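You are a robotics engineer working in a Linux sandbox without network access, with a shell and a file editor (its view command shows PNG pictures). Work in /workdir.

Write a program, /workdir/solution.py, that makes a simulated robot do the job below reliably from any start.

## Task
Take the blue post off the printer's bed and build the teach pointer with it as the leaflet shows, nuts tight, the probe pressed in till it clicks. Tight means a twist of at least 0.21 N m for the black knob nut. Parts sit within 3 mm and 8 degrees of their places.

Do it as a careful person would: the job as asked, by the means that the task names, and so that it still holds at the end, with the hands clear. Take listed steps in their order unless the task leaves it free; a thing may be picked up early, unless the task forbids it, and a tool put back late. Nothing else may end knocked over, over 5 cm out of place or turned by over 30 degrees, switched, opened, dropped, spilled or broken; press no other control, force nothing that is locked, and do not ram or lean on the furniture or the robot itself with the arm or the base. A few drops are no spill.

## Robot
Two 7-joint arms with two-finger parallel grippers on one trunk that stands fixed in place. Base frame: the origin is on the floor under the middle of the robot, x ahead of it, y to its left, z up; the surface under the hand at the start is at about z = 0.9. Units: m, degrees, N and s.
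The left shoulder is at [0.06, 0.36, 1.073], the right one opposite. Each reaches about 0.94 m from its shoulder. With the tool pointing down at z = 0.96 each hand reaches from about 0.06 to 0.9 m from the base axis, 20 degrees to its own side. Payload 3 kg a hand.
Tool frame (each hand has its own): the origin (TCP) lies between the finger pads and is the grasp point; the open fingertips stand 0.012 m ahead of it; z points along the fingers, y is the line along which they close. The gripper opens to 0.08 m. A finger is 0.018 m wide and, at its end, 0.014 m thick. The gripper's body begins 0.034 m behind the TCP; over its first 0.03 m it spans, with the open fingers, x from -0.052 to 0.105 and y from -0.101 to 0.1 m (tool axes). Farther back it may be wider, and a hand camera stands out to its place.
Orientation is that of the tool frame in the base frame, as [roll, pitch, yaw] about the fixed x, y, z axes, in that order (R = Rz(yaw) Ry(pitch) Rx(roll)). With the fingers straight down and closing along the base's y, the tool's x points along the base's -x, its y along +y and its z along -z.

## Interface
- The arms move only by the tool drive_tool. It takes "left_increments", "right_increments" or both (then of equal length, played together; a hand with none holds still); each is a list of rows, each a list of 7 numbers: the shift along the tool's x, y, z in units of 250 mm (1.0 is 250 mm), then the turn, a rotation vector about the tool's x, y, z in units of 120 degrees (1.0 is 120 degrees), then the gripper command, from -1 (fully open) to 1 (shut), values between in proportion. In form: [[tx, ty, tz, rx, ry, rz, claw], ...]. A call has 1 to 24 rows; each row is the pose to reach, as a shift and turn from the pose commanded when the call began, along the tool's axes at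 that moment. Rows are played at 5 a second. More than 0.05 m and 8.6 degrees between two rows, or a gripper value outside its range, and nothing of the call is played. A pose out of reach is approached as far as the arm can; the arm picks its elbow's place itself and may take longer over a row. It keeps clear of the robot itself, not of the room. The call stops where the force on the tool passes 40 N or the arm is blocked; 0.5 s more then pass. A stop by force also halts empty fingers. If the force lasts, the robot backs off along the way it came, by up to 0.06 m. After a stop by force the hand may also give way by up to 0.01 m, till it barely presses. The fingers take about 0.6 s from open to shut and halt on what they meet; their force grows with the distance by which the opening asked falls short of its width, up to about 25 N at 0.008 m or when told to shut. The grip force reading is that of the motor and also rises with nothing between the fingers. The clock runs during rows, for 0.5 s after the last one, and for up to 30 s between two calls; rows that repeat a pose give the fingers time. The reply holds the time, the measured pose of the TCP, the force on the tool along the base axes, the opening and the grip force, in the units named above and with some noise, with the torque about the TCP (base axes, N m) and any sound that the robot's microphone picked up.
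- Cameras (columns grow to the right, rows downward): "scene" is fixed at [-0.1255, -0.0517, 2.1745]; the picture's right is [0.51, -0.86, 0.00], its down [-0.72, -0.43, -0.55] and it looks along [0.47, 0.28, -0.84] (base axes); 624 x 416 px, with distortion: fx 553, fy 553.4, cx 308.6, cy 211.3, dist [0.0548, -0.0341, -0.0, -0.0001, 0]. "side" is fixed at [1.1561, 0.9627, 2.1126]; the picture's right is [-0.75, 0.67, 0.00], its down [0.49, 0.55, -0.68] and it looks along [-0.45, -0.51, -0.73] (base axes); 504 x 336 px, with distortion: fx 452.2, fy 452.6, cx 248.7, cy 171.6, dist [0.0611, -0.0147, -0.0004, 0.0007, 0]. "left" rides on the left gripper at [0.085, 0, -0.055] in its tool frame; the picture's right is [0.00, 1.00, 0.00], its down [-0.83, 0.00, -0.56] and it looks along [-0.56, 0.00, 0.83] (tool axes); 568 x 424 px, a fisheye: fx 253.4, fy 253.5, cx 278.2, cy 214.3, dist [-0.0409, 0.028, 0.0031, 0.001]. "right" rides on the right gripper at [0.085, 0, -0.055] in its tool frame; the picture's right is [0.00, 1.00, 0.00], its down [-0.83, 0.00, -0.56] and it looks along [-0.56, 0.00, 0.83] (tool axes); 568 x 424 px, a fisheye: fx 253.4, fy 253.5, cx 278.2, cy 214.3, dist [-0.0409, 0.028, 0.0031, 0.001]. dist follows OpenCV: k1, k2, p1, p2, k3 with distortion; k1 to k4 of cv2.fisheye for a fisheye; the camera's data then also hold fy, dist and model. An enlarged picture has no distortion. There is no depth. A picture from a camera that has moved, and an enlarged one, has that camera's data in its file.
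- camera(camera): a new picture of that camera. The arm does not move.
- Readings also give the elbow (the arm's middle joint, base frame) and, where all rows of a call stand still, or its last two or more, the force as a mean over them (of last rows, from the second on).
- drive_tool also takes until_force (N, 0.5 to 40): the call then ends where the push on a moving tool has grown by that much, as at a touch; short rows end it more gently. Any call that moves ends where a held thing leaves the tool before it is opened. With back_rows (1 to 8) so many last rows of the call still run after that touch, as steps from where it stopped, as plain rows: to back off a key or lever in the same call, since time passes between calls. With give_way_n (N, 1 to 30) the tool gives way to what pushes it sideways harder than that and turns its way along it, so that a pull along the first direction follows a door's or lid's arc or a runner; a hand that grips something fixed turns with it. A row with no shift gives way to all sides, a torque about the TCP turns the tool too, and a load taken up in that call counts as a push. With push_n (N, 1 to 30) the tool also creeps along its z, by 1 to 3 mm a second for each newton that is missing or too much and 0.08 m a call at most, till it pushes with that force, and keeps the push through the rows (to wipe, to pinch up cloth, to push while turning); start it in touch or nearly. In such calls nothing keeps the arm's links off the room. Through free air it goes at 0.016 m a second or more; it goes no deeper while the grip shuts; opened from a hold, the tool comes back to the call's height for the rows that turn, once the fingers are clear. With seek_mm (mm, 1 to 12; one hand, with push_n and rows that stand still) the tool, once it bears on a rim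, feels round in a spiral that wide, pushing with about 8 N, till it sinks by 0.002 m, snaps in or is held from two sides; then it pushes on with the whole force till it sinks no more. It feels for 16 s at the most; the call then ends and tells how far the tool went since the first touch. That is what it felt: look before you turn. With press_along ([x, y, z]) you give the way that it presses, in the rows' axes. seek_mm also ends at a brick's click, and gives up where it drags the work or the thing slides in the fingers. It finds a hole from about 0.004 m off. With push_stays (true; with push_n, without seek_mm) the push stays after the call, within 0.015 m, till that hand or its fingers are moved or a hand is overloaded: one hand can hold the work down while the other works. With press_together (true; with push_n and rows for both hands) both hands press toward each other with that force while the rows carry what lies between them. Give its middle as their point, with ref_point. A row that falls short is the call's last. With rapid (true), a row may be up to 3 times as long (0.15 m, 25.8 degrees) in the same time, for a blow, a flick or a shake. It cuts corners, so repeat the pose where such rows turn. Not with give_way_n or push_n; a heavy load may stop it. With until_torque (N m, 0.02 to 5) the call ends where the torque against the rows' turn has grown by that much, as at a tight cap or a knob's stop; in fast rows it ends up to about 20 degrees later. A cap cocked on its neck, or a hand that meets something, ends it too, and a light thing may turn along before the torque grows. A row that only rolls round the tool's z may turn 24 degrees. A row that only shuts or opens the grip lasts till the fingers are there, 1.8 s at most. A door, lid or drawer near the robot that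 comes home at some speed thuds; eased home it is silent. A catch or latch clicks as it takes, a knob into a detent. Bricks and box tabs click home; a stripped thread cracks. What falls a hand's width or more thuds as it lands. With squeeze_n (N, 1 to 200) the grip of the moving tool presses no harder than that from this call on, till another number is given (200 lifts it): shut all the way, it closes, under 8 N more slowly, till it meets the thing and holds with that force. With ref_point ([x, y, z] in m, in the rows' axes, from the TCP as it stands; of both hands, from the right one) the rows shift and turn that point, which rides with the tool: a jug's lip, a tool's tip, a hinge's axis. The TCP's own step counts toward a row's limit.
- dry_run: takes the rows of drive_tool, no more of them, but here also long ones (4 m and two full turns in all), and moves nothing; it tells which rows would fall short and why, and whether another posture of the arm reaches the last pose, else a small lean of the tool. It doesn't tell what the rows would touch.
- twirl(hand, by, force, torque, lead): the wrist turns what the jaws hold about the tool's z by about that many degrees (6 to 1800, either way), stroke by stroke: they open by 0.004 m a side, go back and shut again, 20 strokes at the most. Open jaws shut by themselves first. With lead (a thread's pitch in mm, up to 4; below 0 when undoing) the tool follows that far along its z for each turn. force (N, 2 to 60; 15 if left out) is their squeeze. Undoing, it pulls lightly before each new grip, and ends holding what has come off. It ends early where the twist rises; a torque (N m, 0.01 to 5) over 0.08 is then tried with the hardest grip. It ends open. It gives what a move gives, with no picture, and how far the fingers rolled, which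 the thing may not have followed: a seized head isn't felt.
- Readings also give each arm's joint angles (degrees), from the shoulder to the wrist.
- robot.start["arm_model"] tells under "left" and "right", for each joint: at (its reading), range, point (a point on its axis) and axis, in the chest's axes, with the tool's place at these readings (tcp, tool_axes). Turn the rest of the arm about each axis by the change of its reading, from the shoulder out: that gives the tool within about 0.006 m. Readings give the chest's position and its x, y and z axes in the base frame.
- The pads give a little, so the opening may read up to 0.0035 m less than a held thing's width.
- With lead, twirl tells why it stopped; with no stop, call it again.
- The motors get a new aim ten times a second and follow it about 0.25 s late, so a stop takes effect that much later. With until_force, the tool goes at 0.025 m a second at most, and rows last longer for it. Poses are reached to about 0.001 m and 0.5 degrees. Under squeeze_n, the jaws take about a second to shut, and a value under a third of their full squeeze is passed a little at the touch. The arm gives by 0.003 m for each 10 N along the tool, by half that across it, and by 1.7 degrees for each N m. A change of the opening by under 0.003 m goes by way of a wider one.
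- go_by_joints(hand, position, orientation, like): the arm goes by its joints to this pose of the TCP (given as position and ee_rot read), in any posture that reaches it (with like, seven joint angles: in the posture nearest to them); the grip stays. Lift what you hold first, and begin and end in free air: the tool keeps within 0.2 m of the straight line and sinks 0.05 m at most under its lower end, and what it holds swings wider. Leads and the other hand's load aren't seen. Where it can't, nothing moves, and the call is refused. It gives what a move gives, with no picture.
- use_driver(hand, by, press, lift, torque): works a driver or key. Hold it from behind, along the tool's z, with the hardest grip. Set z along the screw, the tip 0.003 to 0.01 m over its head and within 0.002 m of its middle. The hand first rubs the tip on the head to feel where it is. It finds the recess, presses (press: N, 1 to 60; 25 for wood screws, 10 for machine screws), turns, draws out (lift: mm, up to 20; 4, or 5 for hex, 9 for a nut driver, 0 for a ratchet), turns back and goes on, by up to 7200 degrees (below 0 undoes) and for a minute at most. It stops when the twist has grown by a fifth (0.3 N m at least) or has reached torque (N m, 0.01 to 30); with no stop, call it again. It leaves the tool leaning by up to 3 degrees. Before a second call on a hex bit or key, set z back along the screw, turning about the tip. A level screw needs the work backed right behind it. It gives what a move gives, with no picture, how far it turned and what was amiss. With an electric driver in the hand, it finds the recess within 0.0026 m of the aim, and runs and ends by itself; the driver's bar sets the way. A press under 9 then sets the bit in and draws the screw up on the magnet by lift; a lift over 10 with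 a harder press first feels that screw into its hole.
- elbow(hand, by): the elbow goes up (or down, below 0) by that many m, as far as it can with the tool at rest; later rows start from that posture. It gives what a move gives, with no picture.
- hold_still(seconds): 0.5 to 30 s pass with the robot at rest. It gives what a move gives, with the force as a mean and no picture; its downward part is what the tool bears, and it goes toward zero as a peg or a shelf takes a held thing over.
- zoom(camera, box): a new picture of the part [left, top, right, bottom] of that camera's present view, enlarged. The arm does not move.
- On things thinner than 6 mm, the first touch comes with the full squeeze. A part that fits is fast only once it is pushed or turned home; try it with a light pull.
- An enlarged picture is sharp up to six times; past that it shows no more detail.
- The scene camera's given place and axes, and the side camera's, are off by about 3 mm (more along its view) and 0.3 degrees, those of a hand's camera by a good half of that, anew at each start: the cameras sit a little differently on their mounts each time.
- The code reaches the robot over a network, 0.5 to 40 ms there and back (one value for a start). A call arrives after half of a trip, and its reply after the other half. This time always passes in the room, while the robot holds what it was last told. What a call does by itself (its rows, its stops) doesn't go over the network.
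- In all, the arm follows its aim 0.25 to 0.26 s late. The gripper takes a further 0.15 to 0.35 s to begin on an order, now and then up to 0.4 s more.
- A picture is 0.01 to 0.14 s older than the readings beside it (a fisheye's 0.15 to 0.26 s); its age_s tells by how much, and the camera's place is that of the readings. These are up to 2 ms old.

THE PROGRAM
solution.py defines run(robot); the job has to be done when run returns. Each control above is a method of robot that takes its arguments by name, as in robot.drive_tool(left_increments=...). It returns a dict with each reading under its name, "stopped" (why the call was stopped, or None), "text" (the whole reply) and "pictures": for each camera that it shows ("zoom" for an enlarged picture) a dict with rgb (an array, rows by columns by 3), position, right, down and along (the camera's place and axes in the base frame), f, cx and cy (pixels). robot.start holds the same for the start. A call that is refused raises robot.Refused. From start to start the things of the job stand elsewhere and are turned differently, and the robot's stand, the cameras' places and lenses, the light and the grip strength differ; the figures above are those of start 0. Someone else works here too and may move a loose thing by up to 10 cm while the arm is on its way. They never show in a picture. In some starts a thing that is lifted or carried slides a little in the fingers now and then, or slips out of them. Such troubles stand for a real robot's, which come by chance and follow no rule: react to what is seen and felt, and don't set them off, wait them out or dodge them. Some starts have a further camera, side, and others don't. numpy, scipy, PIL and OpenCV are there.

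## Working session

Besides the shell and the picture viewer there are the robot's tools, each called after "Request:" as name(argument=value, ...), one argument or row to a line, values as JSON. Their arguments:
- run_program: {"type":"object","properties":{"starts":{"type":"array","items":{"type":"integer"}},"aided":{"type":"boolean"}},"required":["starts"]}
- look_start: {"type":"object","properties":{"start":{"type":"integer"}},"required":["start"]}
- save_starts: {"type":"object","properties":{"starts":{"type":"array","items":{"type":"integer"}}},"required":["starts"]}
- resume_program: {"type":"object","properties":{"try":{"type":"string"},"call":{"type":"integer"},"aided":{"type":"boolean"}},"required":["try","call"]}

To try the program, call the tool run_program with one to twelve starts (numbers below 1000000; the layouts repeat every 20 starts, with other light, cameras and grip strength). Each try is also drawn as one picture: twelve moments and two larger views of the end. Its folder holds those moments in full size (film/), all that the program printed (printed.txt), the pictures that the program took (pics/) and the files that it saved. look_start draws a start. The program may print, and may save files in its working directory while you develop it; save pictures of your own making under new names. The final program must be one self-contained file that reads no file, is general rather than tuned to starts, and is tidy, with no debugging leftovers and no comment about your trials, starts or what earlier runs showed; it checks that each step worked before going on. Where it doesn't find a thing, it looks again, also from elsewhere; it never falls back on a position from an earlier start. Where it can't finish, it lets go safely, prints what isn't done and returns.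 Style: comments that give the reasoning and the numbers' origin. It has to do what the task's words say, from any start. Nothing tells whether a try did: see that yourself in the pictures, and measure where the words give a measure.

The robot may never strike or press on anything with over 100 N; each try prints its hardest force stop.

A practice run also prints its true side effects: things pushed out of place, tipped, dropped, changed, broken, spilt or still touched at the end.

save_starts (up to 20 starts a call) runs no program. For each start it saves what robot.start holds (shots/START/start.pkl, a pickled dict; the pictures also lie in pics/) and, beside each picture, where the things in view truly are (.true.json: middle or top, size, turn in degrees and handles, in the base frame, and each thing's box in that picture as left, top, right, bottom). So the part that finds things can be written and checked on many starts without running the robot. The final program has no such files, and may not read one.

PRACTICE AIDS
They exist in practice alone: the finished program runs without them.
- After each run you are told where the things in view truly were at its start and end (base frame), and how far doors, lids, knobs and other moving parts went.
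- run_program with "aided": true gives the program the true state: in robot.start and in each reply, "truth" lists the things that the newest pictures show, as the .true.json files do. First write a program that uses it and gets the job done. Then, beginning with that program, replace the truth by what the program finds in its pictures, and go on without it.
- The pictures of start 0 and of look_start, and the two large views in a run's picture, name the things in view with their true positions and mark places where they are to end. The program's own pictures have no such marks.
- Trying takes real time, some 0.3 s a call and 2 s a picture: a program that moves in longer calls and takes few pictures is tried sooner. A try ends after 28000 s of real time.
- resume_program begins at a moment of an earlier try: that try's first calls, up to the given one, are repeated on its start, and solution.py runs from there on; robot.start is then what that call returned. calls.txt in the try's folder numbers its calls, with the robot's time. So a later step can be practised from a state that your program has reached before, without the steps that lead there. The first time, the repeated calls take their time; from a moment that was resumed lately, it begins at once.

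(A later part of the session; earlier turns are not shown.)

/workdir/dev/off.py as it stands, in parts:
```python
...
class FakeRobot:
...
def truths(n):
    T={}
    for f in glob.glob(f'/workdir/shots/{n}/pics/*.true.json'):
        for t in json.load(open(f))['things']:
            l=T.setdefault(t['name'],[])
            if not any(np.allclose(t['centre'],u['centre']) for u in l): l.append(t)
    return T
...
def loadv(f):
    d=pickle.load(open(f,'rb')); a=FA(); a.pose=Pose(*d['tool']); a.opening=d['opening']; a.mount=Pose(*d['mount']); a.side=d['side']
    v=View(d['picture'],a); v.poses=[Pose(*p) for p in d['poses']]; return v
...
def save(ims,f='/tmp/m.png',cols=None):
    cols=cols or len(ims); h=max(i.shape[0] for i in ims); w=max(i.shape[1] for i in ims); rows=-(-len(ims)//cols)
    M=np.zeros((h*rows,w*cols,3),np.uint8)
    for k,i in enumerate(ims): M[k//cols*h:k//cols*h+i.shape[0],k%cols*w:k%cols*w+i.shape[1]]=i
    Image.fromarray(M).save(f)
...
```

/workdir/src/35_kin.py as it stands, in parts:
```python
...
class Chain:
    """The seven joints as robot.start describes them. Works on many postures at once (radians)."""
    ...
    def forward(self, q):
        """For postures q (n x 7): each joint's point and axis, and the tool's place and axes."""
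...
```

```bash
cd /workdir; cat src/35_kin.py; cat src/40_arm.py; cat dev/dbg.py; cat dev/exp.py; cat dev/off.py; cat /tmp/t1.py
```

```text
# ---------------------------------------------------------------- an arm's joints

class Chain:
    """The seven joints as robot.start describes them. Works on many postures at once (radians)."""

    def __init__(self, start, side):
        model = start['arm_model'][side]
        chest = Pose(start['chest position'], np.array(start['chest axes']).T)
        self.zero = np.radians(model['at'])
        self.low, self.high = np.radians(model['range']).T
        self.points, self.axes = chest(model['point']), unit(np.array(model['axis']) @ chest.R.T)
        self.tool = chest * Pose(model['tcp'], Rotation.from_matrix(np.array(model['tool_axes']).T).as_matrix())

    def forward(self, q):
        """For postures q (n x 7): each joint's point and axis, and the tool's place and axes."""
        R, shift = np.tile(np.eye(3), (len(q), 1, 1)), np.zeros((len(q), 3))
        points, axes = [], []
        for point, axis, angle in zip(self.points, self.axes, (q - self.zero).T):
            points.append(R @ point + shift)
            axes.append(R @ axis)
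            R = R @ from_rotvec(np.outer(angle, axis))
            shift = points[-1] - R @ point
        return np.stack(points, 1), np.stack(axes, 1), R @ self.tool.p + shift, R @ self.tool.R

    def solve(self, q, p, R, rounds=25, rest=None):
        """Postures near q that put the tool at p, R; with rest, the spare freedom leans toward that posture."""
        for i in range(rounds):
            points, axes, tcp, frame = self.forward(q)
            error = np.c_[p - tcp, 0.3 * Rotation.from_matrix(R @ frame.transpose(0, 2, 1)).as_rotvec()]
            J = np.concatenate([np.cross(axes, tcp[:, None] - points), 0.3 * axes], 2).transpose(0, 2, 1)
            pull = np.zeros_like(q) if rest is None or i >= rounds - 4 else 0.3 * (rest - q)
            damped = J @ J.transpose(0, 2, 1) + 1e-4 * np.eye(6)
            step = pull + (J.transpose(0, 2, 1) @ np.linalg.solve(damped, error[..., None] - J @ pull[..., None]))[..., 0]
            q = np.clip(q + step / np.maximum(1, np.abs(step).max(1, keepdims=True) / 0.4), self.low, self.high)
        return q, np.linalg.norm(error, axis=1) < 1.5 * MM


# ---------------------------------------------------------------- an arm

FINGERS_DOWN = np.array([[-1.0, 0, 0], [0, 1, 0], [0, 0, -1]])



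class Trouble(Exception):
    """A step did not work out."""


def tool_pose(p, yaw=0.0, lean=0.0):
    """Fingers down, the camera looking toward yaw; lean swings the fingertips that way too."""
    return Pose(p, turn('z', yaw) @ turn('y', -lean) @ FINGERS_DOWN)


class Arm:
    def __init__(self, robot, side):
        self.robot, self.side = robot, side
        self.sign = 1 if side == 'left' else -1
        self.reply = robot.start
        self.claw = -1.0
        self.lens = robot.start['pictures'][side]
        axes = np.c_[self.lens['right'], self.lens['down'], self.lens['along']]
        self.mount = self.pose.inv() * Pose(self.lens['position'], Rotation.from_matrix(axes).as_matrix())
        self.aim = self.pose

    def reading(self, name):
        return self.reply[f'{self.side}_{name}']

    @property
    def pose(self):
        return Pose(self.reading('position'), Rotation.from_euler('xyz', self.reading('ee_rot'), degrees=True).as_matrix())

    @property
    def opening(self):
        return self.reading('gripper_width')

    @property
    def force(self):
        return np.array(self.reading('wrist_force'))

    def yaw_of(self, pose):
        """The tool's yaw, unwrapped over the range that this arm's last joint can turn through."""
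        middle = -80 * self.sign
        return middle + wrap(heading(pose.R[:, 1]) - 90 - middle)

    @property
    def joints(self):
        return np.radians(self.reading('joint angles'))

    def note(self, reply):
        self.reply = reply
        return reply

    def rows(self, start, poses):
        steps = [start.step_to(pose) for pose in poses]
        return [[*map(float, step[:3] / 0.25), *map(float, np.degrees(step[3:]) / 120), float(self.claw)] for step in steps]

    def play(self, poses, **options):
        """Run through the poses. Rows count from the commanded pose, which aim keeps track of."""
        for i in range(0, len(poses), 24):
            self.note(self.robot.drive_tool(**{f'{self.side}_increments': self.rows(self.aim, poses[i:i + 24])}, **options))
            first, self.aim = self.aim, poses[i:i + 24][-1]
            if self.reply['stopped'] and 'is now the measured one' in self.reply['text']:
                self.aim = self.pose
                break
            if self.reply['stopped']:
                # After a stop the command lies on the way, as far along as the tool got.
                way = [p for a, b in zip([first, *poses[i:]], poses[i:i + 24]) for p in self.line(a, b, 0.2 * MM, 0.2)]
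                self.aim = min(way, key=lambda p: np.linalg.norm(p.step_to(self.pose) * [1, 1, 1, 0.1, 0.1, 0.1]))
                break
        return self.reply['stopped']

    def line(self, start, end, pace=35 * MM, spin=7.5):
        """Poses from start to end, at most pace and spin apart. The yaw never winds the wrong way round."""
        yaw0, yaw1 = self.yaw_of(start), self.yaw_of(end)
        rest = turn('z', -yaw0) @ start.R
        change = Rotation.from_matrix(rest.T @ turn('z', -yaw1) @ end.R).as_rotvec()
        count = int(np.ceil(max(np.linalg.norm(end.p - start.p) / pace,
                                (np.degrees(np.linalg.norm(change)) + abs(yaw1 - yaw0)) / spin, 1)))
        return [Pose(start.p + f * (end.p - start.p), turn('z', yaw0 + f * (yaw1 - yaw0)) @ rest @ from_rotvec(f * change))
                for f in np.arange(1, count + 1) / count]

    def miss(self, target):
        step = self.pose.step_to(target)
        return np.linalg.norm(step[:3]), np.degrees(np.linalg.norm(step[3:]))

    def move(self, *targets, pace=35 * MM, **options):
        """Through free air. Raises Trouble where the arm is stopped or stays away from the last target."""
        poses = [pose for a, b in zip([self.aim, *targets], targets) for pose in self.line(a, b, pace)]
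        for _ in range(3):
            if self.play(poses + poses[-1:], **options):
                raise Trouble(f'the {self.side} arm was stopped: {self.reply["stopped"]}')
            distance, angle = self.miss(targets[-1])
            if distance < 4 * MM and angle < 1.2:
                return
            self.aim = self.pose
            poses = self.line(self.aim, targets[-1], pace)
        raise Trouble(f'the {self.side} arm does not reach {np.round(targets[-1].p, 3)}')

    def swing_to(self, target, like):
        """By the joints, into the posture nearest to like."""
        self.note(self.robot.go_by_joints(hand=self.side, position=target.p.tolist(), like=np.degrees(like).tolist(),
                                          orientation=Rotation.from_matrix(target.R).as_euler('xyz', degrees=True).tolist()))
        self.aim = target

    def steer(self, point, goal, **options):
        """Shift, without turning, so that a point that rides with the tool comes to goal."""
        target = self.aim.shifted(goal - self.pose(point))
        return self.play(self.line(self.aim, target, 3 * MM) + [target], **options)

    def set_opening(self, width, **options):
        self.claw = float(np.clip(1 - 2 * width / WIDEST, -1, 1))
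        self.play([self.aim] * 2, **options)

    def wait(self, seconds=0.5):
        self.note(self.robot.hold_still(seconds=seconds))

    def look(self):
        return View(self.robot.camera(camera=self.side)['pictures'][self.side], self)

    def zoom(self, points, margin=8 * MM):
        """An enlarged picture that frames the points."""
        seen = (self.pose * self.mount).inv()(np.atleast_2d(points))
        uv = to_pixels(self.lens, seen)
        size = np.array(self.lens['rgb'].shape[1::-1])
        half = np.ptp(uv, axis=0).max() / 2 + margin * self.lens['f'] / np.linalg.norm(seen, axis=1).min()
        half = np.clip(half, size[0] / 12, 0.45 * size[1])     # sharp up to six times
        middle = np.clip((uv.min(0) + uv.max(0)) / 2, half, size - 1 - half)
        box = [int(v) for v in np.r_[middle - half, middle + half]]
        return View(self.robot.zoom(camera=self.side, box=box)['pictures']['zoom'], self)

    def viewpoint(self, target, distance, yaw, elevation, lean=None):
        """The tool pose from which the camera sees target at that distance, heading and angle below level."""
        if lean is None:
            lean = 68 - elevation       # target 12 degrees off the picture's middle, away from the fingers
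        R = tool_pose((0, 0, 0), yaw, lean).R
        sight = turn('z', yaw) @ turn('y', elevation) @ [1, 0, 0]
        return Pose(target - distance * sight - R @ self.mount.p, R)


# ---- development aids
import pickle
from PIL import Image
np.set_printoptions(precision=2,suppress=True,linewidth=220)
COUNT=[0]
def show(view,name,items=(),others=()):
    im=view.rgb.copy()
    for (solid,pose),col in zip(items,[(255,0,255),(0,255,255),(0,255,0),(255,255,0)]*5):
        for u in view.outline(solid,pose,[o for o in list(items)+list(others) if o[0] is not solid])[1]:
            cv2.circle(im,(int(u[0]*16),int(u[1]*16)),12,col,-1,cv2.LINE_AA,4)
    COUNT[0]+=1
    Image.fromarray(im).save(f'v{COUNT[0]:03d}_{name}.png')
    pickle.dump(dict(picture=view.picture,tool=(view.tool.p,view.tool.R),opening=view.opening,mount=(view.arm.mount.p,view.arm.mount.R),side=view.arm.side,poses=[(p.p,p.R) for s,p in items]),open(f'v{COUNT[0]:03d}_{name}.pkl','wb'))
def ps(P): return f'{P.p*1000} yaw {P.yaw:.2f} tilt {P.tilt:.2f}'
def rep(a,tag=''):
    l=a.reply
    extra=[x for x in l['text'].split('\n') if not x.startswith(('left','right','chest','clock'))]
    print(a.side[0],tag,f"t={l['clock']}",a.pose.p*1000,'F',a.force,'T',a.reading('torque'),'w',a.opening,a.reading('grasp_force'),np.round(a.reading('joint angles')).astype(int),' | '.join(extra)[:400])
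def truth(r,name): return [t for t in r['truth'] if t['name']==name]
def tpose(t,solid):
    return upright([*t['centre'][:2],t['foot_top_z'][0]],t['yaw']+90)
def tprint(r,*names):
    for n in names:
        for t in truth(r,n): print('   TRUE',n,t['centre'],t['yaw'],t['tilt'],t['foot_top_z'])
def calibrate0(arm,guess):
    views=[]
    T=guess([0,0,.04])
    for yaw,el in [(0,50),(-50,85),(-120,60)]:
        arm.move(arm.viewpoint(T,.24,yaw*arm.sign,el)); arm.wait()
        views.append(arm.zoom(guess(STAND.corners)))
    m0=arm.mount
    p=guess
    for i in range(2):
        p,q=fit(views,STAND,p,spread(5,5,.05,0,2),reach=5*MM,mount_unsure=spread(3,3,3,.3,.3))
    print('stand',ps(p),q,'mount',arm.mount.p*1000,np.degrees(m0.step_to(arm.mount)[3:]))
    print('MOUNT',arm.side,repr(list(map(float,np.r_[arm.mount.p,Rotation.from_matrix(arm.mount.R).as_rotvec()].round(6)))))
    for v in views: show(v,'stand',[(STAND,p)])
    return p
M4={'left':[0.08678,0.001941,-0.055983,-0.470884,-0.46938,1.513751],'right':[0.085397,0.002247,-0.05809,-0.465723,-0.472214,1.523895]}
class Resumed:
    def __init__(s,robot):
        s.robot=robot; s.Refused=robot.Refused
        st=dict(robot.hold_still(seconds=.5)); pics={}
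        for k in ('left','right'): pics.update(robot.camera(camera=k)['pictures'])
        st['pictures']=pics; st['arm_model']=robot.start['arm_model']; s.start=st
    def __getattr__(s,n): return getattr(s.robot,n)
def resume4(robot):
    r=Resumed(robot); arms=[Arm(r,'left'),Arm(r,'right')]
    for a in arms:
        m=M4[a.side]; a.mount=Pose(m[:3],from_rotvec(m[3:]))
        a.claw=1.0 if a.reading('grasp_force')>8 else 1-2*a.opening/.08
        a.claw=float(np.clip(a.claw,-1,1))
    return arms
def tall(robot,cam,*names):
    r=robot.camera(camera=cam); tprint(r,*names); return r

def ik(arm,T):
    C=Chain(arm.robot.start,arm.side); rest=np.radians([[0,0,0,110,0,70,0.]])
    q=rest.copy(); P=Pose(*[x[0] for x in C.forward(q)[2:]])
    for x in arm.line(P,T,.1,25): q,ok=C.solve(q,x.p,x.R,4,rest)
    q,ok=C.solve(q,T.p,T.R,25,rest); print(' ik',np.degrees(q[0]).round(),ok); return q[0]
def lower(arm,held,seat,depth,force=5,tag=''):
    tip=held.p
    for h in [depth+.008,depth+.005,depth+.003]:
        arm.steer(tip,seat.p+h*UP,until_force=8); print('  e',(arm.pose(tip)-seat.p)*1000,end='')
    for i in range(4):
        if np.hypot(*(arm.pose(tip)-seat.p)[:2])<.00025: break
        arm.steer(tip,seat.p+h*UP,until_force=8); print('  f',(arm.pose(tip)-seat.p)*1000,end='')
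    print()
    while h>-.004:
        h-=.004
        st=arm.steer(tip,seat.p+h*UP,until_force=force); print('  d',(arm.pose(tip)-seat.p)*1000,arm.force,end='')
        if st: break
    print(); rep(arm,tag)
def to(arm,G,up=.05):
    arm.move(G.raised(up)); arm.move(G.raised(.01),pace=.012); arm.steer(np.zeros(3),G.p+.004*UP); arm.steer(np.zeros(3),G.p,until_force=6)
def inhand(arm,solid,held,unsure):
    arm.wait(); P=arm.pose*held
    v=arm.zoom(P(solid.corners)); p,q=fit([v],solid,P,unsure); show(v,'held',[(solid,p)])
    h2=arm.pose.inv()*p; print('held change',held.step_to(h2)*[1e3,1e3,1e3,57,57,57],round(q,2),ps(p)); return h2
def keep(view,name):
    COUNT[0]+=1
    pickle.dump(dict(picture=view.picture,tool=(view.tool.p,view.tool.R),opening=view.opening,mount=(view.arm.mount.p,view.arm.mount.R),side=view.arm.side,poses=[]),open(f'v{COUNT[0]:03d}_{name}.pkl','wb'))
def run(robot):
    L,R=Arm(robot,'left'),Arm(robot,'right')
    T=[t for t in robot.start['truth'] if t['name']=='clamp yoke'][0]
    S=np.array([T['centre'][0]-.035,T['centre'][1]-.16,.904])
    for a in (R,L):
        a.move(Pose([.36,*a.aim.p[1:]],a.aim.R))
    R.move(tool_pose([.36,-.42,1.3]))
    L.move(tool_pose([.36,.05,1.28])); L.wait()
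    keep(L.look(),'first')
    fing=np.array([[x,y,z] for x in(-.01,.012) for y in(-.06,.06) for z in(.012,-.02)])
    keep(L.zoom(L.pose(fing),0.002),'fingers')
    keep(L.zoom(upright(S)(STAND.corners)),'stand')
    def station(a,y):
        c=S+[0,y,0]
        a.move(a.viewpoint(c,.36,0,73,-12)); a.wait()
        keep(a.zoom(c+np.array([[x,yy,0] for x in(-.16,.17) for yy in(-.2,.2)]),0),'survey')
    station(L,.05)
    keep(L.zoom(S+np.array([[x,y,z] for x in(.24,.43) for y in(-.11,.11) for z in(.08,.23)]),0),'bed')
    station(L,.2)
    keep(L.look(),'wide')
    keep(L.zoom(S+np.array([[x,y,z] for x,z in((-.11,0),(.085,.265)) for y in(.3,.5)]),0),'leaflet')
    L.move(L.aim.raised(.08)); L.move(tool_pose([.3,.58,1.33]))
    station(R,-.3)
    keep(R.zoom(R.pose(fing),0.002),'fingers')
    station(R,-.12)
    keep(R.look(),'wide')
    print(robot.hold_still(seconds=.5)['clock'])
import sys,pickle,glob,json,time
sys.path.insert(0,'/workdir/dev')
from PIL import Image
for f in sorted(glob.glob('/workdir/src/*.py')): exec(compile(open(f).read(),f,'exec'))
np.set_printoptions(precision=2,suppress=True,linewidth=200)
class FakeRobot:
    def __init__(s,n): s.start=pickle.load(open(f'/workdir/shots/{n}/start.pkl','rb'))
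def truths(n):
    T={}
    for f in glob.glob(f'/workdir/shots/{n}/pics/*.true.json'):
        for t in json.load(open(f))['things']:
            l=T.setdefault(t['name'],[])
            if not any(np.allclose(t['centre'],u['centre']) for u in l): l.append(t)
    return T
from PIL import ImageDraw
class FA: pass
def loadv(f):
    d=pickle.load(open(f,'rb')); a=FA(); a.pose=Pose(*d['tool']); a.opening=d['opening']; a.mount=Pose(*d['mount']); a.side=d['side']
    v=View(d['picture'],a); v.poses=[Pose(*p) for p in d['poses']]; return v
def grid(v,O,U,V,ur,vr,px=1000,step=.02,gamma=1,proj=None):
    us=np.arange(ur[0],ur[1],1/px); vs=np.arange(vr[1],vr[0],-1/px)
    P=np.array(O)+us[None,:,None]*np.array(U)+vs[:,None,None]*np.array(V)
    uv=(proj or v.project)(P).astype(np.float32)
    im=cv2.remap(v.rgb if hasattr(v,'rgb') else v,uv[...,0],uv[...,1],cv2.INTER_CUBIC); im=(255*(im/255.)**gamma).astype(np.uint8)
    I=Image.fromarray(im); d=ImageDraw.Draw(I)
    for u in np.arange(np.ceil(ur[0]/step)*step,ur[1],step):
        c=(u-ur[0])*px; d.text((c+2,2),f'{u*1000:.0f}',fill=(255,255,0))
        for r in range(0,len(vs),4): d.point((c,r),fill=(255,0,255))
    for w in np.arange(np.ceil(vr[0]/step)*step,vr[1],step):
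        c=(vr[1]-w)*px; d.text((2,c+2),f'{w*1000:.0f}',fill=(255,255,0))
        for r in range(0,len(us),4): d.point((r,c),fill=(255,0,255))
    return np.array(I)
def save(ims,f='/tmp/m.png',cols=None):
    cols=cols or len(ims); h=max(i.shape[0] for i in ims); w=max(i.shape[1] for i in ims); rows=-(-len(ims)//cols)
    M=np.zeros((h*rows,w*cols,3),np.uint8)
    for k,i in enumerate(ims): M[k//cols*h:k//cols*h+i.shape[0],k%cols*w:k%cols*w+i.shape[1]]=i
    Image.fromarray(M).save(f)
def boxes(v,bs,O=Pose(),gamma=.5,scale=1):
    im=(255*(v.rgb/255.)**gamma).astype(np.uint8); im=cv2.resize(im,None,fx=scale,fy=scale,interpolation=cv2.INTER_CUBIC)
    cols=[(255,0,255),(0,255,255),(0,255,0),(255,255,0),(255,0,0),(0,90,255)]
    for k,(lo,hi) in enumerate(bs):
        b=np.array([lo,hi])*MM
        for ax in range(3):
            for i in (0,1):
                for j in (0,1):
                    P=np.zeros((60,3)); P[:,ax]=np.linspace(b[0,ax],b[1,ax],60); P[:,(ax+1)%3]=b[i,(ax+1)%3]; P[:,(ax+2)%3]=b[j,(ax+2)%3]
                    ok=(v.tool*v.arm.mount).inv()(O(P))[:,2]>.02
                    for u in (v.project(O(P))[ok]+.5)*scale-.5:
                        if np.abs(u).max()<5000: cv2.circle(im,(int(u[0]*16),int(u[1]*16)),10,cols[k%6],-1,cv2.LINE_AA,4)
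    return im
exec(open('dev/off.py').read())
def centre_on_fingers(view):
    a=view.arm; q,p=best_fit([view],SEAMS,[view.tool],6*MM,1.5*MM,spread(5,5,5),axes=view.tool.R.T)
    a.mount=p.inv()*view.tool*a.mount
    return q
def ov(v,items):
    im=v.rgb.copy()
    for (solid,pose),col in zip(items,[(255,0,255),(0,255,255),(0,255,0),(255,255,0)]*5):
        for u in v.outline(solid,pose)[1]: cv2.circle(im,(int(u[0]*16),int(u[1]*16)),10,col,-1,cv2.LINE_AA,4)
    return im
if __name__=='__main__':
  M=[]
  for n in range(20):
    r=FakeRobot(n)
    for s in ('left','right'):
        a=Arm(r,s); v=View(r.start['pictures'][s],a); q=centre_on_fingers(v); M.append(np.r_[a.mount.p*1000,q])
  M=np.array(M); print(M[6:10],M.mean(0),M.std(0),M.min(0),M.max(0))
  ims=[]
  for n in (0,1,4,11):
    T=truths(n); st=np.array(T['clamp yoke'][0]['centre'][:2])-[.035,.16]; key=np.array(T['print key'][0]['centre'][:2])
    v=loadv(f'runs/028_start{n}/v001_first.pkl'); centre_on_fingers(v); t=time.time()
    q,tray=best_fit([v],TRAY,[upright([.45,0,TABLE],y) for y in range(-20,21,4)],.2,8*MM,spread(8,8,0,0,3)); print(n,'tray',round(q,2),(tray.p[:2]-st)*1000,round(tray.yaw,2),round(time.time()-t,1),end=' ')
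    q,stand=best_fit([v],STAND,[tray*upright([0,0,.004],y) for y in range(-12,13,4)],.04,3*MM,spread(8,8,0,0,3)); print('stand',round(q,2),(stand.p[:2]-st)*1000,round(stand.yaw,2),end=' ')
    q,leaf=best_fit([v],LEAFLET,[tray*upright([0,.32,0],y) for y in range(-12,13,3)],.06,4*MM,spread(8,8,0,0,3)); print('leaf',round(q,2),(leaf([0,.21,0])[:2]-st)*1000,round(leaf.yaw,2),end=' ')
    q,bed=best_fit([v],BED,[tray*upright([.35,0,0],y) for y in range(-9,10,3)],.08,4*MM,spread(8,8,0,0,3)); print('bed',round(q,2),(bed.p[:2]-key)*1000,round(bed.yaw,2),round(time.time()-t,1))
    ims.append(cv2.resize(ov(v,[(TRAY,tray),(STAND,stand),(LEAFLET,leaf),(BED,bed),(TRAY_FITTINGS,tray)]),None,fx=1.5,fy=1.5)[:560])
  save(ims,cols=2)
```

View /workdir/start0/pics/000_scene.png

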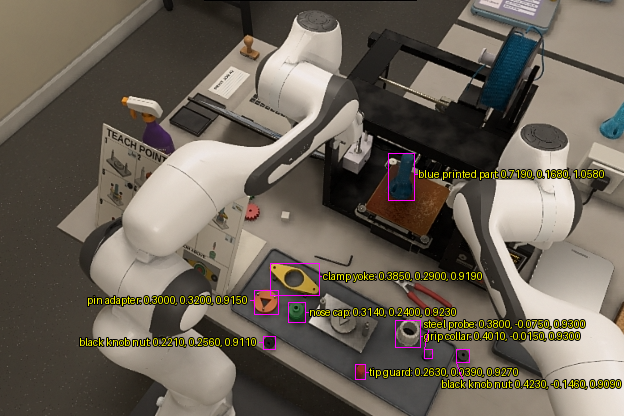

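```bash
cd /workdir; ls runs/028_start0 runs/028_start0/pics; cat > /tmp/a.py <<'E'
exec(open('dev/off.py').read())
fs=sorted(glob.glob('runs/028_start0/v*.pkl')); print(fs)
ims=[cv2.resize(loadv(f).rgb,(480,420)) for f in fs]
save(ims,cols=4)
for n in (0,):
    for k,v in truths(n).items():
        for t in v: print(k,t['centre'],t.get('size'),t['yaw'],t.get('tilt'))
E
python3 /tmp/a.py
```

```text
runs/028_start0:
calls.txt
film
film.png
pics
printed.txt
solution.py
v001_first.pkl
v002_fingers.pkl
v003_stand.pkl
v004_survey.pkl
v005_bed.pkl
v006_survey.pkl
v007_wide.pkl
v008_leaflet.pkl
v009_survey.pkl
v010_fingers.pkl
v011_survey.pkl
v012_wide.pkl

runs/028_start0/pics:
000_left.json
000_left.png
000_right.json
000_right.png
000_scene.json
000_scene.png
000_side.json
000_side.png
007_left.json
007_left.png
008_zoom.json
008_zoom.png
009_zoom.json
009_zoom.png
013_zoom.json
013_zoom.png
014_zoom.json
014_zoom.png
017_zoom.json
017_zoom.png
018_left.json
018_left.png
019_zoom.json
019_zoom.png
026_zoom.json
026_zoom.png
027_zoom.json
027_zoom.png
030_zoom.json
030_zoom.png
031_right.json
031_right.png
['runs/028_start0/v001_first.pkl', 'runs/028_start0/v002_fingers.pkl', 'runs/028_start0/v003_stand.pkl', 'runs/028_start0/v004_survey.pkl', 'runs/028_start0/v005_bed.pkl', 'runs/028_start0/v006_survey.pkl', 'runs/028_start0/v007_wide.pkl', 'runs/028_start0/v008_leaflet.pkl', 'runs/028_start0/v009_survey.pkl', 'runs/028_start0/v010_fingers.pkl', 'runs/028_start0/v011_survey.pkl', 'runs/028_start0/v012_wide.pkl']
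blue printed part [0.719, 0.168, 1.058] [0.063, 0.063, 0.138] 127.0 0
pin adapter [0.3, 0.32, 0.915] [0.058, 0.058, 0.022] -70.0 0
clamp yoke [0.385, 0.29, 0.919] [0.139, 0.057, 0.01] -90.0 0
grip collar [0.401, -0.015, 0.93] [0.054, 0.053, 0.052] -117.0 0
nose cap [0.314, 0.24, 0.923] [0.041, 0.04, 0.039] 18.0 0
tip guard [0.263, 0.039, 0.927] [0.02, 0.02, 0.046] 73.0 0
black knob nut [0.423, -0.146, 0.909] [0.028, 0.027, 0.019] -101.0 0
black knob nut [0.221, 0.256, 0.911] [0.028, 0.027, 0.019] 71.0 49
steel probe [0.38, -0.075, 0.93] [0.013, 0.013, 0.052] -90.0 0Traceback (most recent call last):
  File "/tmp/a.py", line 7, in <module>
    for t in v: print(k,t['centre'],t.get('size'),t['yaw'],t.get('tilt'))
                                                  ~^^^^^^^
KeyError: 'yaw'
```

View /tmp/m.png

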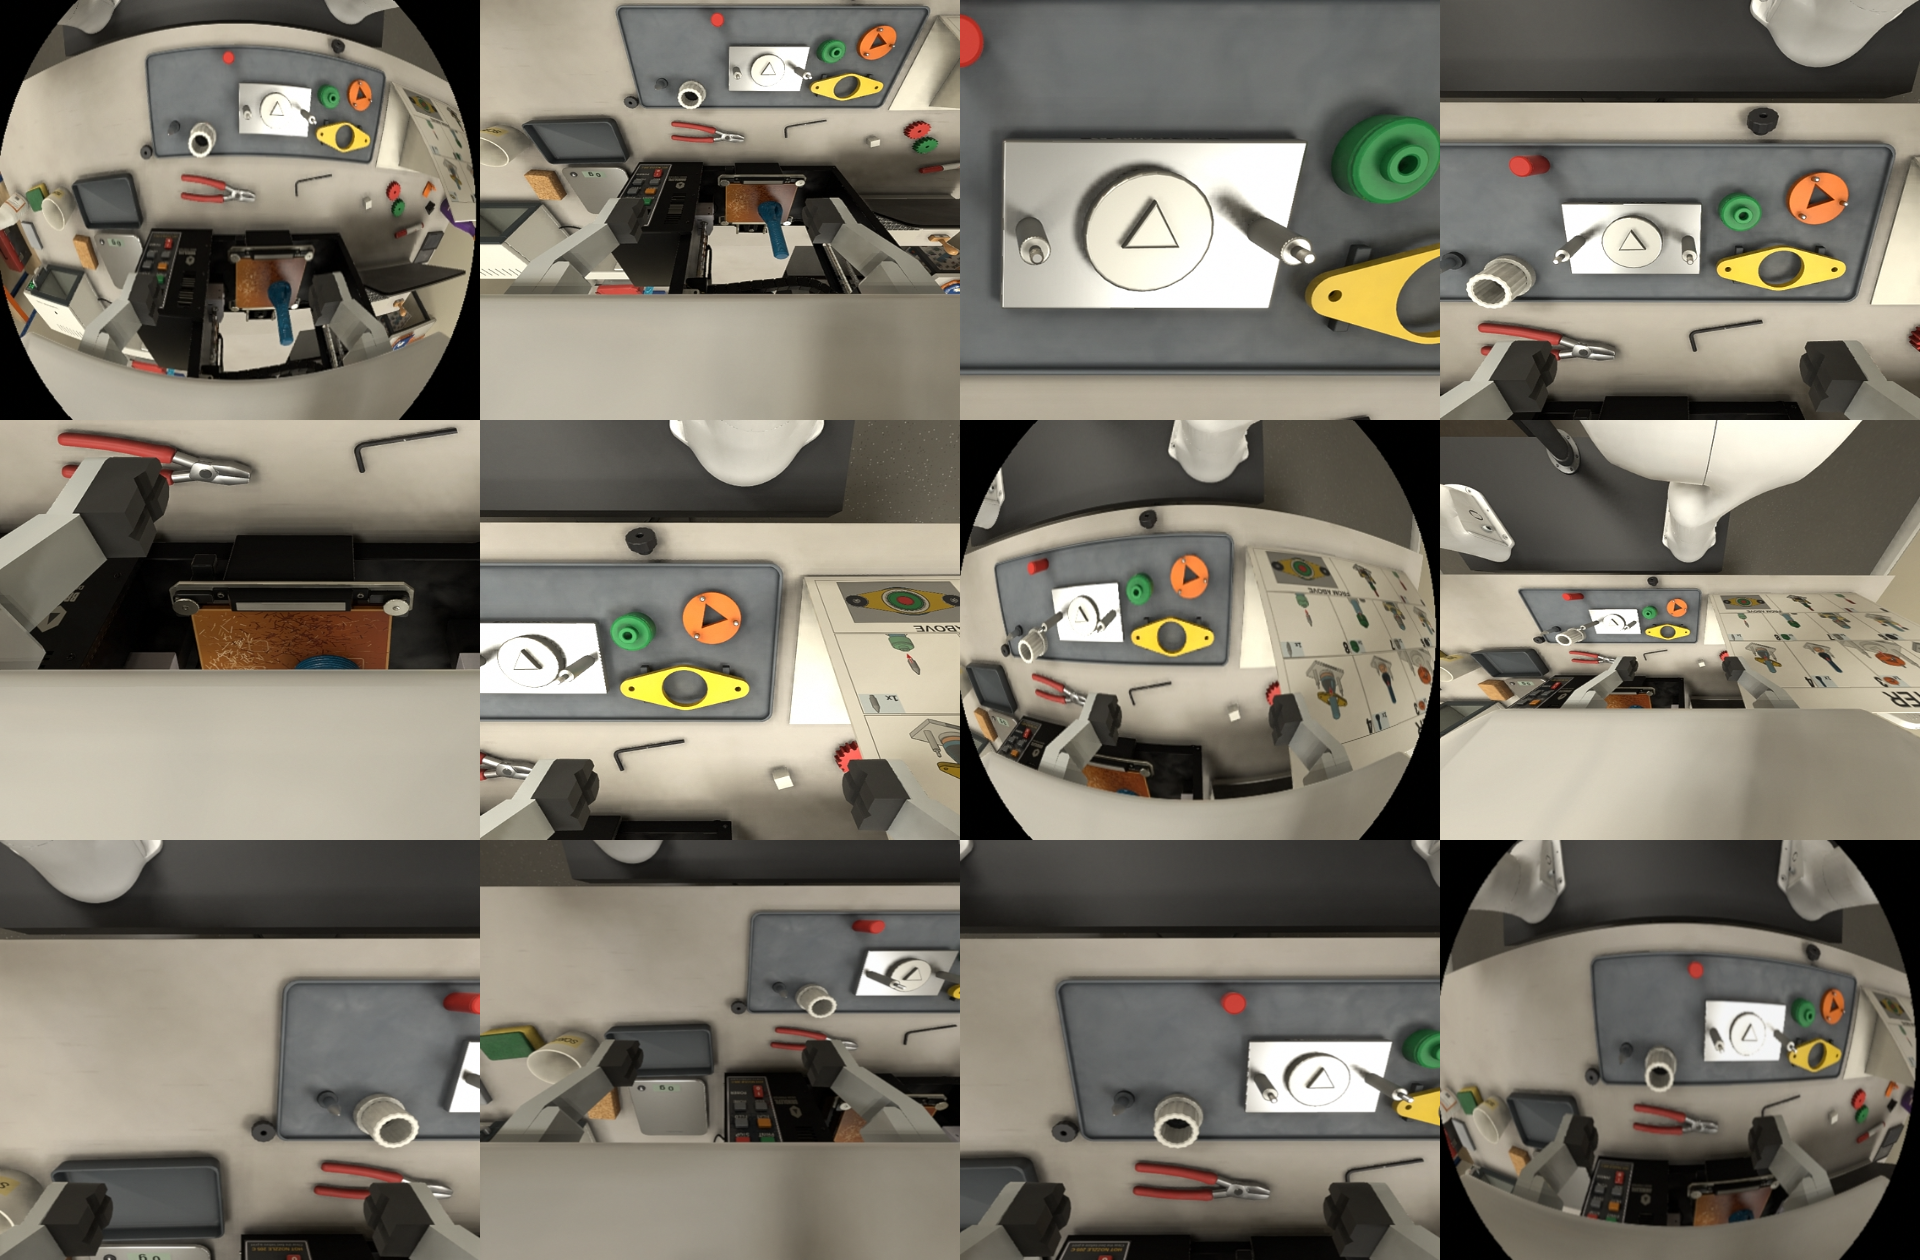

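```bash
cd /workdir; mkdir -p old/src2; cp src/* old/src2/; cat > /tmp/a.py <<'E'
exec(open('dev/off.py').read())
r=FakeRobot(0)
for s in ('left','right'):
    m=r.start['arm_model'][s]; print(s,m['range'])
    C=Chain(r.start,s); q=np.radians([[0,0,0,90,0,90,0.]]); P,A,t,R=C.forward(q); print(P[0].round(3).tolist(),A[0].round(2).tolist(),t.round(3),R.round(2).tolist())
for n in range(20):
    T=truths(n); st=np.array(T['clamp yoke'][0]['centre'][:2])-[.035,.16]
    s=f'{n:2d} {st} '
    for k,a in [('blue printed part','P'),('pin adapter','A'),('grip collar','Co'),('nose cap','Ca'),('tip guard','G'),('black knob nut','N'),('steel probe','Pr')]:
        for t in T.get(k,[]): s+=f"{a}({(t['centre'][0]-st[0])*1000:.0f},{(t['centre'][1]-st[1])*1000:.0f}{'/%d'%t['tilt'] if t['tilt'] else ''}) "
    print(s)
print(T.keys()); print(T['pin adapter'])
E
python3 /tmp/a.py; grep -h -o "stopped[^|]*" runs/0*/printed.txt | cut -c1-150 | sort | uniq -c | sort -rn | head -20
```

```text
left [[-164.0, 164.0], [-99.0, 99.0], [-164.0, 164.0], [6.0, 174.0], [-164.0, 164.0], [-33.0, 179.0], [-209.0, 119.0]]
[[0.06, 0.36, 1.073], [0.06, 0.36, 1.073], [0.06, 0.36, 1.389], [0.143, 0.36, 1.389], [0.527, 0.36, 1.472], [0.527, 0.36, 1.472], [0.615, 0.36, 1.365]] [[0.0, 0.0, -1.0], [0.0, 1.0, 0.0], [-0.0, -0.0, -1.0], [0.0, 1.0, -0.0], [-1.0, 0.0, 0.0], [0.0, 1.0, -0.0], [-0.0, 0.0, 1.0]] [[0.61 0.36 1.26]] [[[-1.0, 0.0, 0.0], [0.0, 1.0, -0.0], [-0.0, -0.0, -1.0]]]
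right [[-164.0, 164.0], [-99.0, 99.0], [-164.0, 164.0], [6.0, 174.0], [-164.0, 164.0], [-33.0, 179.0], [-209.0, 119.0]]
[[0.06, -0.36, 1.073], [0.06, -0.36, 1.073], [0.06, -0.36, 1.389], [0.143, -0.36, 1.389], [0.527, -0.36, 1.472], [0.527, -0.36, 1.472], [0.615, -0.36, 1.364]] [[0.0, 0.0, 1.0], [0.0, 1.0, 0.0], [0.0, 0.0, 1.0], [0.0, 1.0, 0.0], [1.0, -0.0, -0.0], [0.0, 1.0, -0.0], [-0.0, 0.0, -1.0]] [[ 0.61 -0.36  1.26]] [[[-1.0, 0.0, -0.0], [0.0, 1.0, 0.0], [0.0, 0.0, -1.0]]]
 0 [0.35 0.13] P(369,38) A(-50,190) Co(51,-145) Ca(-36,110) G(-87,-91) N(73,-276) N(-129,126/49) Pr(30,-205) 
 1 [ 0.35 -0.02] P(367,28) A(-50,190) Co(54,-124) Ca(-55,110) G(-73,-141) N(-96,-232) N(68,-325) Pr(30,-205) 
 2 [ 0.4  -0.07] P(385,19) A(-50,190) Co(-36,-149) Ca(-55,110) G(107,-195) N(114,-114) N(104,-65) Pr(30,-205) 
 3 [0.35 0.08] P(348,41) A(-50,213) Co(29,-293) Ca(-43,119) G(58,-172) N(-128,-125/51) N(-78,2) Pr(30,-205) 
 4 [0.55 0.03] P(298,37) A(-50,190) Co(64,-316) Ca(115,201) G(111,-116) N(-15,-172) N(99,0/12) Pr(30,-205) 
 5 [ 0.5  -0.02] P(322,12) A(-76,203) Co(30,-135) Ca(-75,123) G(-95,-9) N(54,-315) N(112,-146) Pr(30,-205) 
 6 [0.45 0.03] P(383,34) A(-63,211) Co(-30,-117) Ca(120,39) G(72,-270) N(-79,52) N(-34,-317) Pr(30,-205) 
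 7 [0.35 0.08] P(346,7) A(-50,190) Co(16,-122) Ca(115,84) G(111,-82) N(-89,-1) N(76,-15) Pr(30,-205) 
 8 [0.55 0.03] P(316,-20) A(-50,190) Co(-6,-151) Ca(-55,110) G(-80,-49) N(115,-238) N(58,-293) Pr(30,-205) 
 9 [ 0.35 -0.02] P(346,7) A(-31,-132) Co(59,-134) Ca(114,222) G(74,-271) N(-48,-273/9) N(57,-330) Pr(30,-205) 
10 [0.4  0.03] P(320,18) A(-50,190) Co(3,-320) Ca(-55,110) G(-136,-158) N(108,-159) N(-8,-172) Pr(30,-205) 
11 [ 0.4  -0.02] P(301,51) A(-72,193) Co(21,-151) Ca(-56,288) G(105,-76) N(58,-322) N(-23,-343) Pr(30,-205) 
12 [0.35 0.03] P(338,57) A(-70,199) Co(-51,-346) Ca(-55,110) G(72,-243) N(76,34) N(-128,-117/49) Pr(30,-205) 
13 [ 0.5  -0.02] P(308,-33) A(-69,226) Co(-25,-296) Ca(120,28) G(76,-164) N(67,-118) N(-94,-166) Pr(30,-205) 
14 [0.45 0.03] P(349,-17) A(-63,212) Co(30,-135) Ca(-81,59) G(-78,-43) N(-22,-228) N(-120,-202/11) Pr(30,-205) 
15 [0.35 0.13] P(312,-25) A(-57,198) Co(22,-151) Ca(-55,110) G(-89,-219) N(3,-282) N(-94,-76) Pr(30,-205) 
16 [0.35 0.08] P(346,7) A(-60,224) Co(-54,-327) Ca(-69,140) G(107,-107) N(95,-268/12) N(-98,-224) Pr(30,-205) 
17 [ 0.35 -0.02] P(309,-11) A(-73,225) Co(-20,-128) Ca(-85,82) G(107,-217) N(-3,-244) N(49,-274) Pr(30,-205) 
18 [0.55 0.03] P(318,-28) A(-50,190) Co(-4,-126) Ca(-83,10) G(70,-327) N(106,-254) N(-94,-203) Pr(30,-205) 
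19 [0.55 0.03] P(312,-37) A(-50,190) Co(30,-135) Ca(-55,110) G(-83,4) N(-127,71/49) N(27,-275) Pr(30,-205) 
dict_keys(['blue printed part', 'pin adapter', 'clamp yoke', 'grip collar', 'nose cap', 'tip guard', 'black knob nut', 'steel probe', 'head cable chain', 'print key', 'printed test cube', 'stop key', 'hex key', 'printed gear', 'heat key'])
[{'name': 'pin adapter', 'centre': [0.5, 0.22, 0.915], 'size': [0.058, 0.058, 0.022], 'yaw': -70.0, 'tilt': 0, 'foot_top_z': [0.904, 0.926], 'box': [258, 179, 269, 191]}]
      8 stopped in row 3 (left hand): the force on the tool changed by as much as was asked; the commanded pose now lies on the row's line, as far along as th
      6 stopped: {self.reply["stopped"]}')
      4 stopped', 'text', '2.45 times; it has an f, cx and cy of its own', 'truth', 'pictures'])
      3 stopped', 'text', '2.44 times; it has an f, cx and cy of its own', 'truth', 'pictures'])
      3 stopped', 'text', '2.40 times; it has an f, cx and cy of its own', 'truth', 'pictures'])
      2 stopped', 'text', 'clock', 'left_position', 'left_ee_rot', 'left_wrist_force', 'left_torque', 'left_gripper_width', 'left_grasp_force', 'left_joint an
      2 stopped', 'text', '6.62 times; it has an f, cx and cy of its own', 'truth', 'pictures'])
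      2 stopped', 'text', '6.47 times; it has an f, cx and cy of its own', 'truth', 'pictures'])
      2 stopped', 'text', '6.33 times; it has an f, cx and cy of its own', 'truth', 'pictures'])
      2 stopped', 'text', '2.28 times; it has an f, cx and cy of its own', 'truth', 'pictures'])
      2 stopped in row 3 (right hand): the torque grew by the amount asked; the commanded pose is now the measured one
      2 stopped in row 3  [([0.551, -0.032, 0.992], 15.0), ([0.552, 0.026, 0.946], -91.0)]
      2 stopped in row 2 (right hand): the torque grew by the amount asked; the commanded pose is now the measured one
      2 stopped in row 2 (left hand): the force on the tool changed by as much as was asked; the commanded pose now lies on the row's line, as far along as th
      2 stopped in row 2  [([0.551, -0.032, 0.992], 17.0), ([0.551, 0.026, 0.946], -91.0)]
      2 stopped in row 2  [([0.551, -0.031, 0.992], 18.0), ([0.551, 0.027, 0.946], -90.0)]
      1 stopped: the twist at the wrist rose to the torque asked for
      1 stopped: stopped in row 8 (left hand): the held thing left the tool; the commanded pose is now the measured one
      1 stopped: stopped in row 6 (left hand): the held thing left the tool; the commanded pose is now the measured one
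      1 stopped: stopped in row 3 (right hand): the force on the tool passed its limit at 48 N (the readings are from after the stop); the commanded pose is n
```

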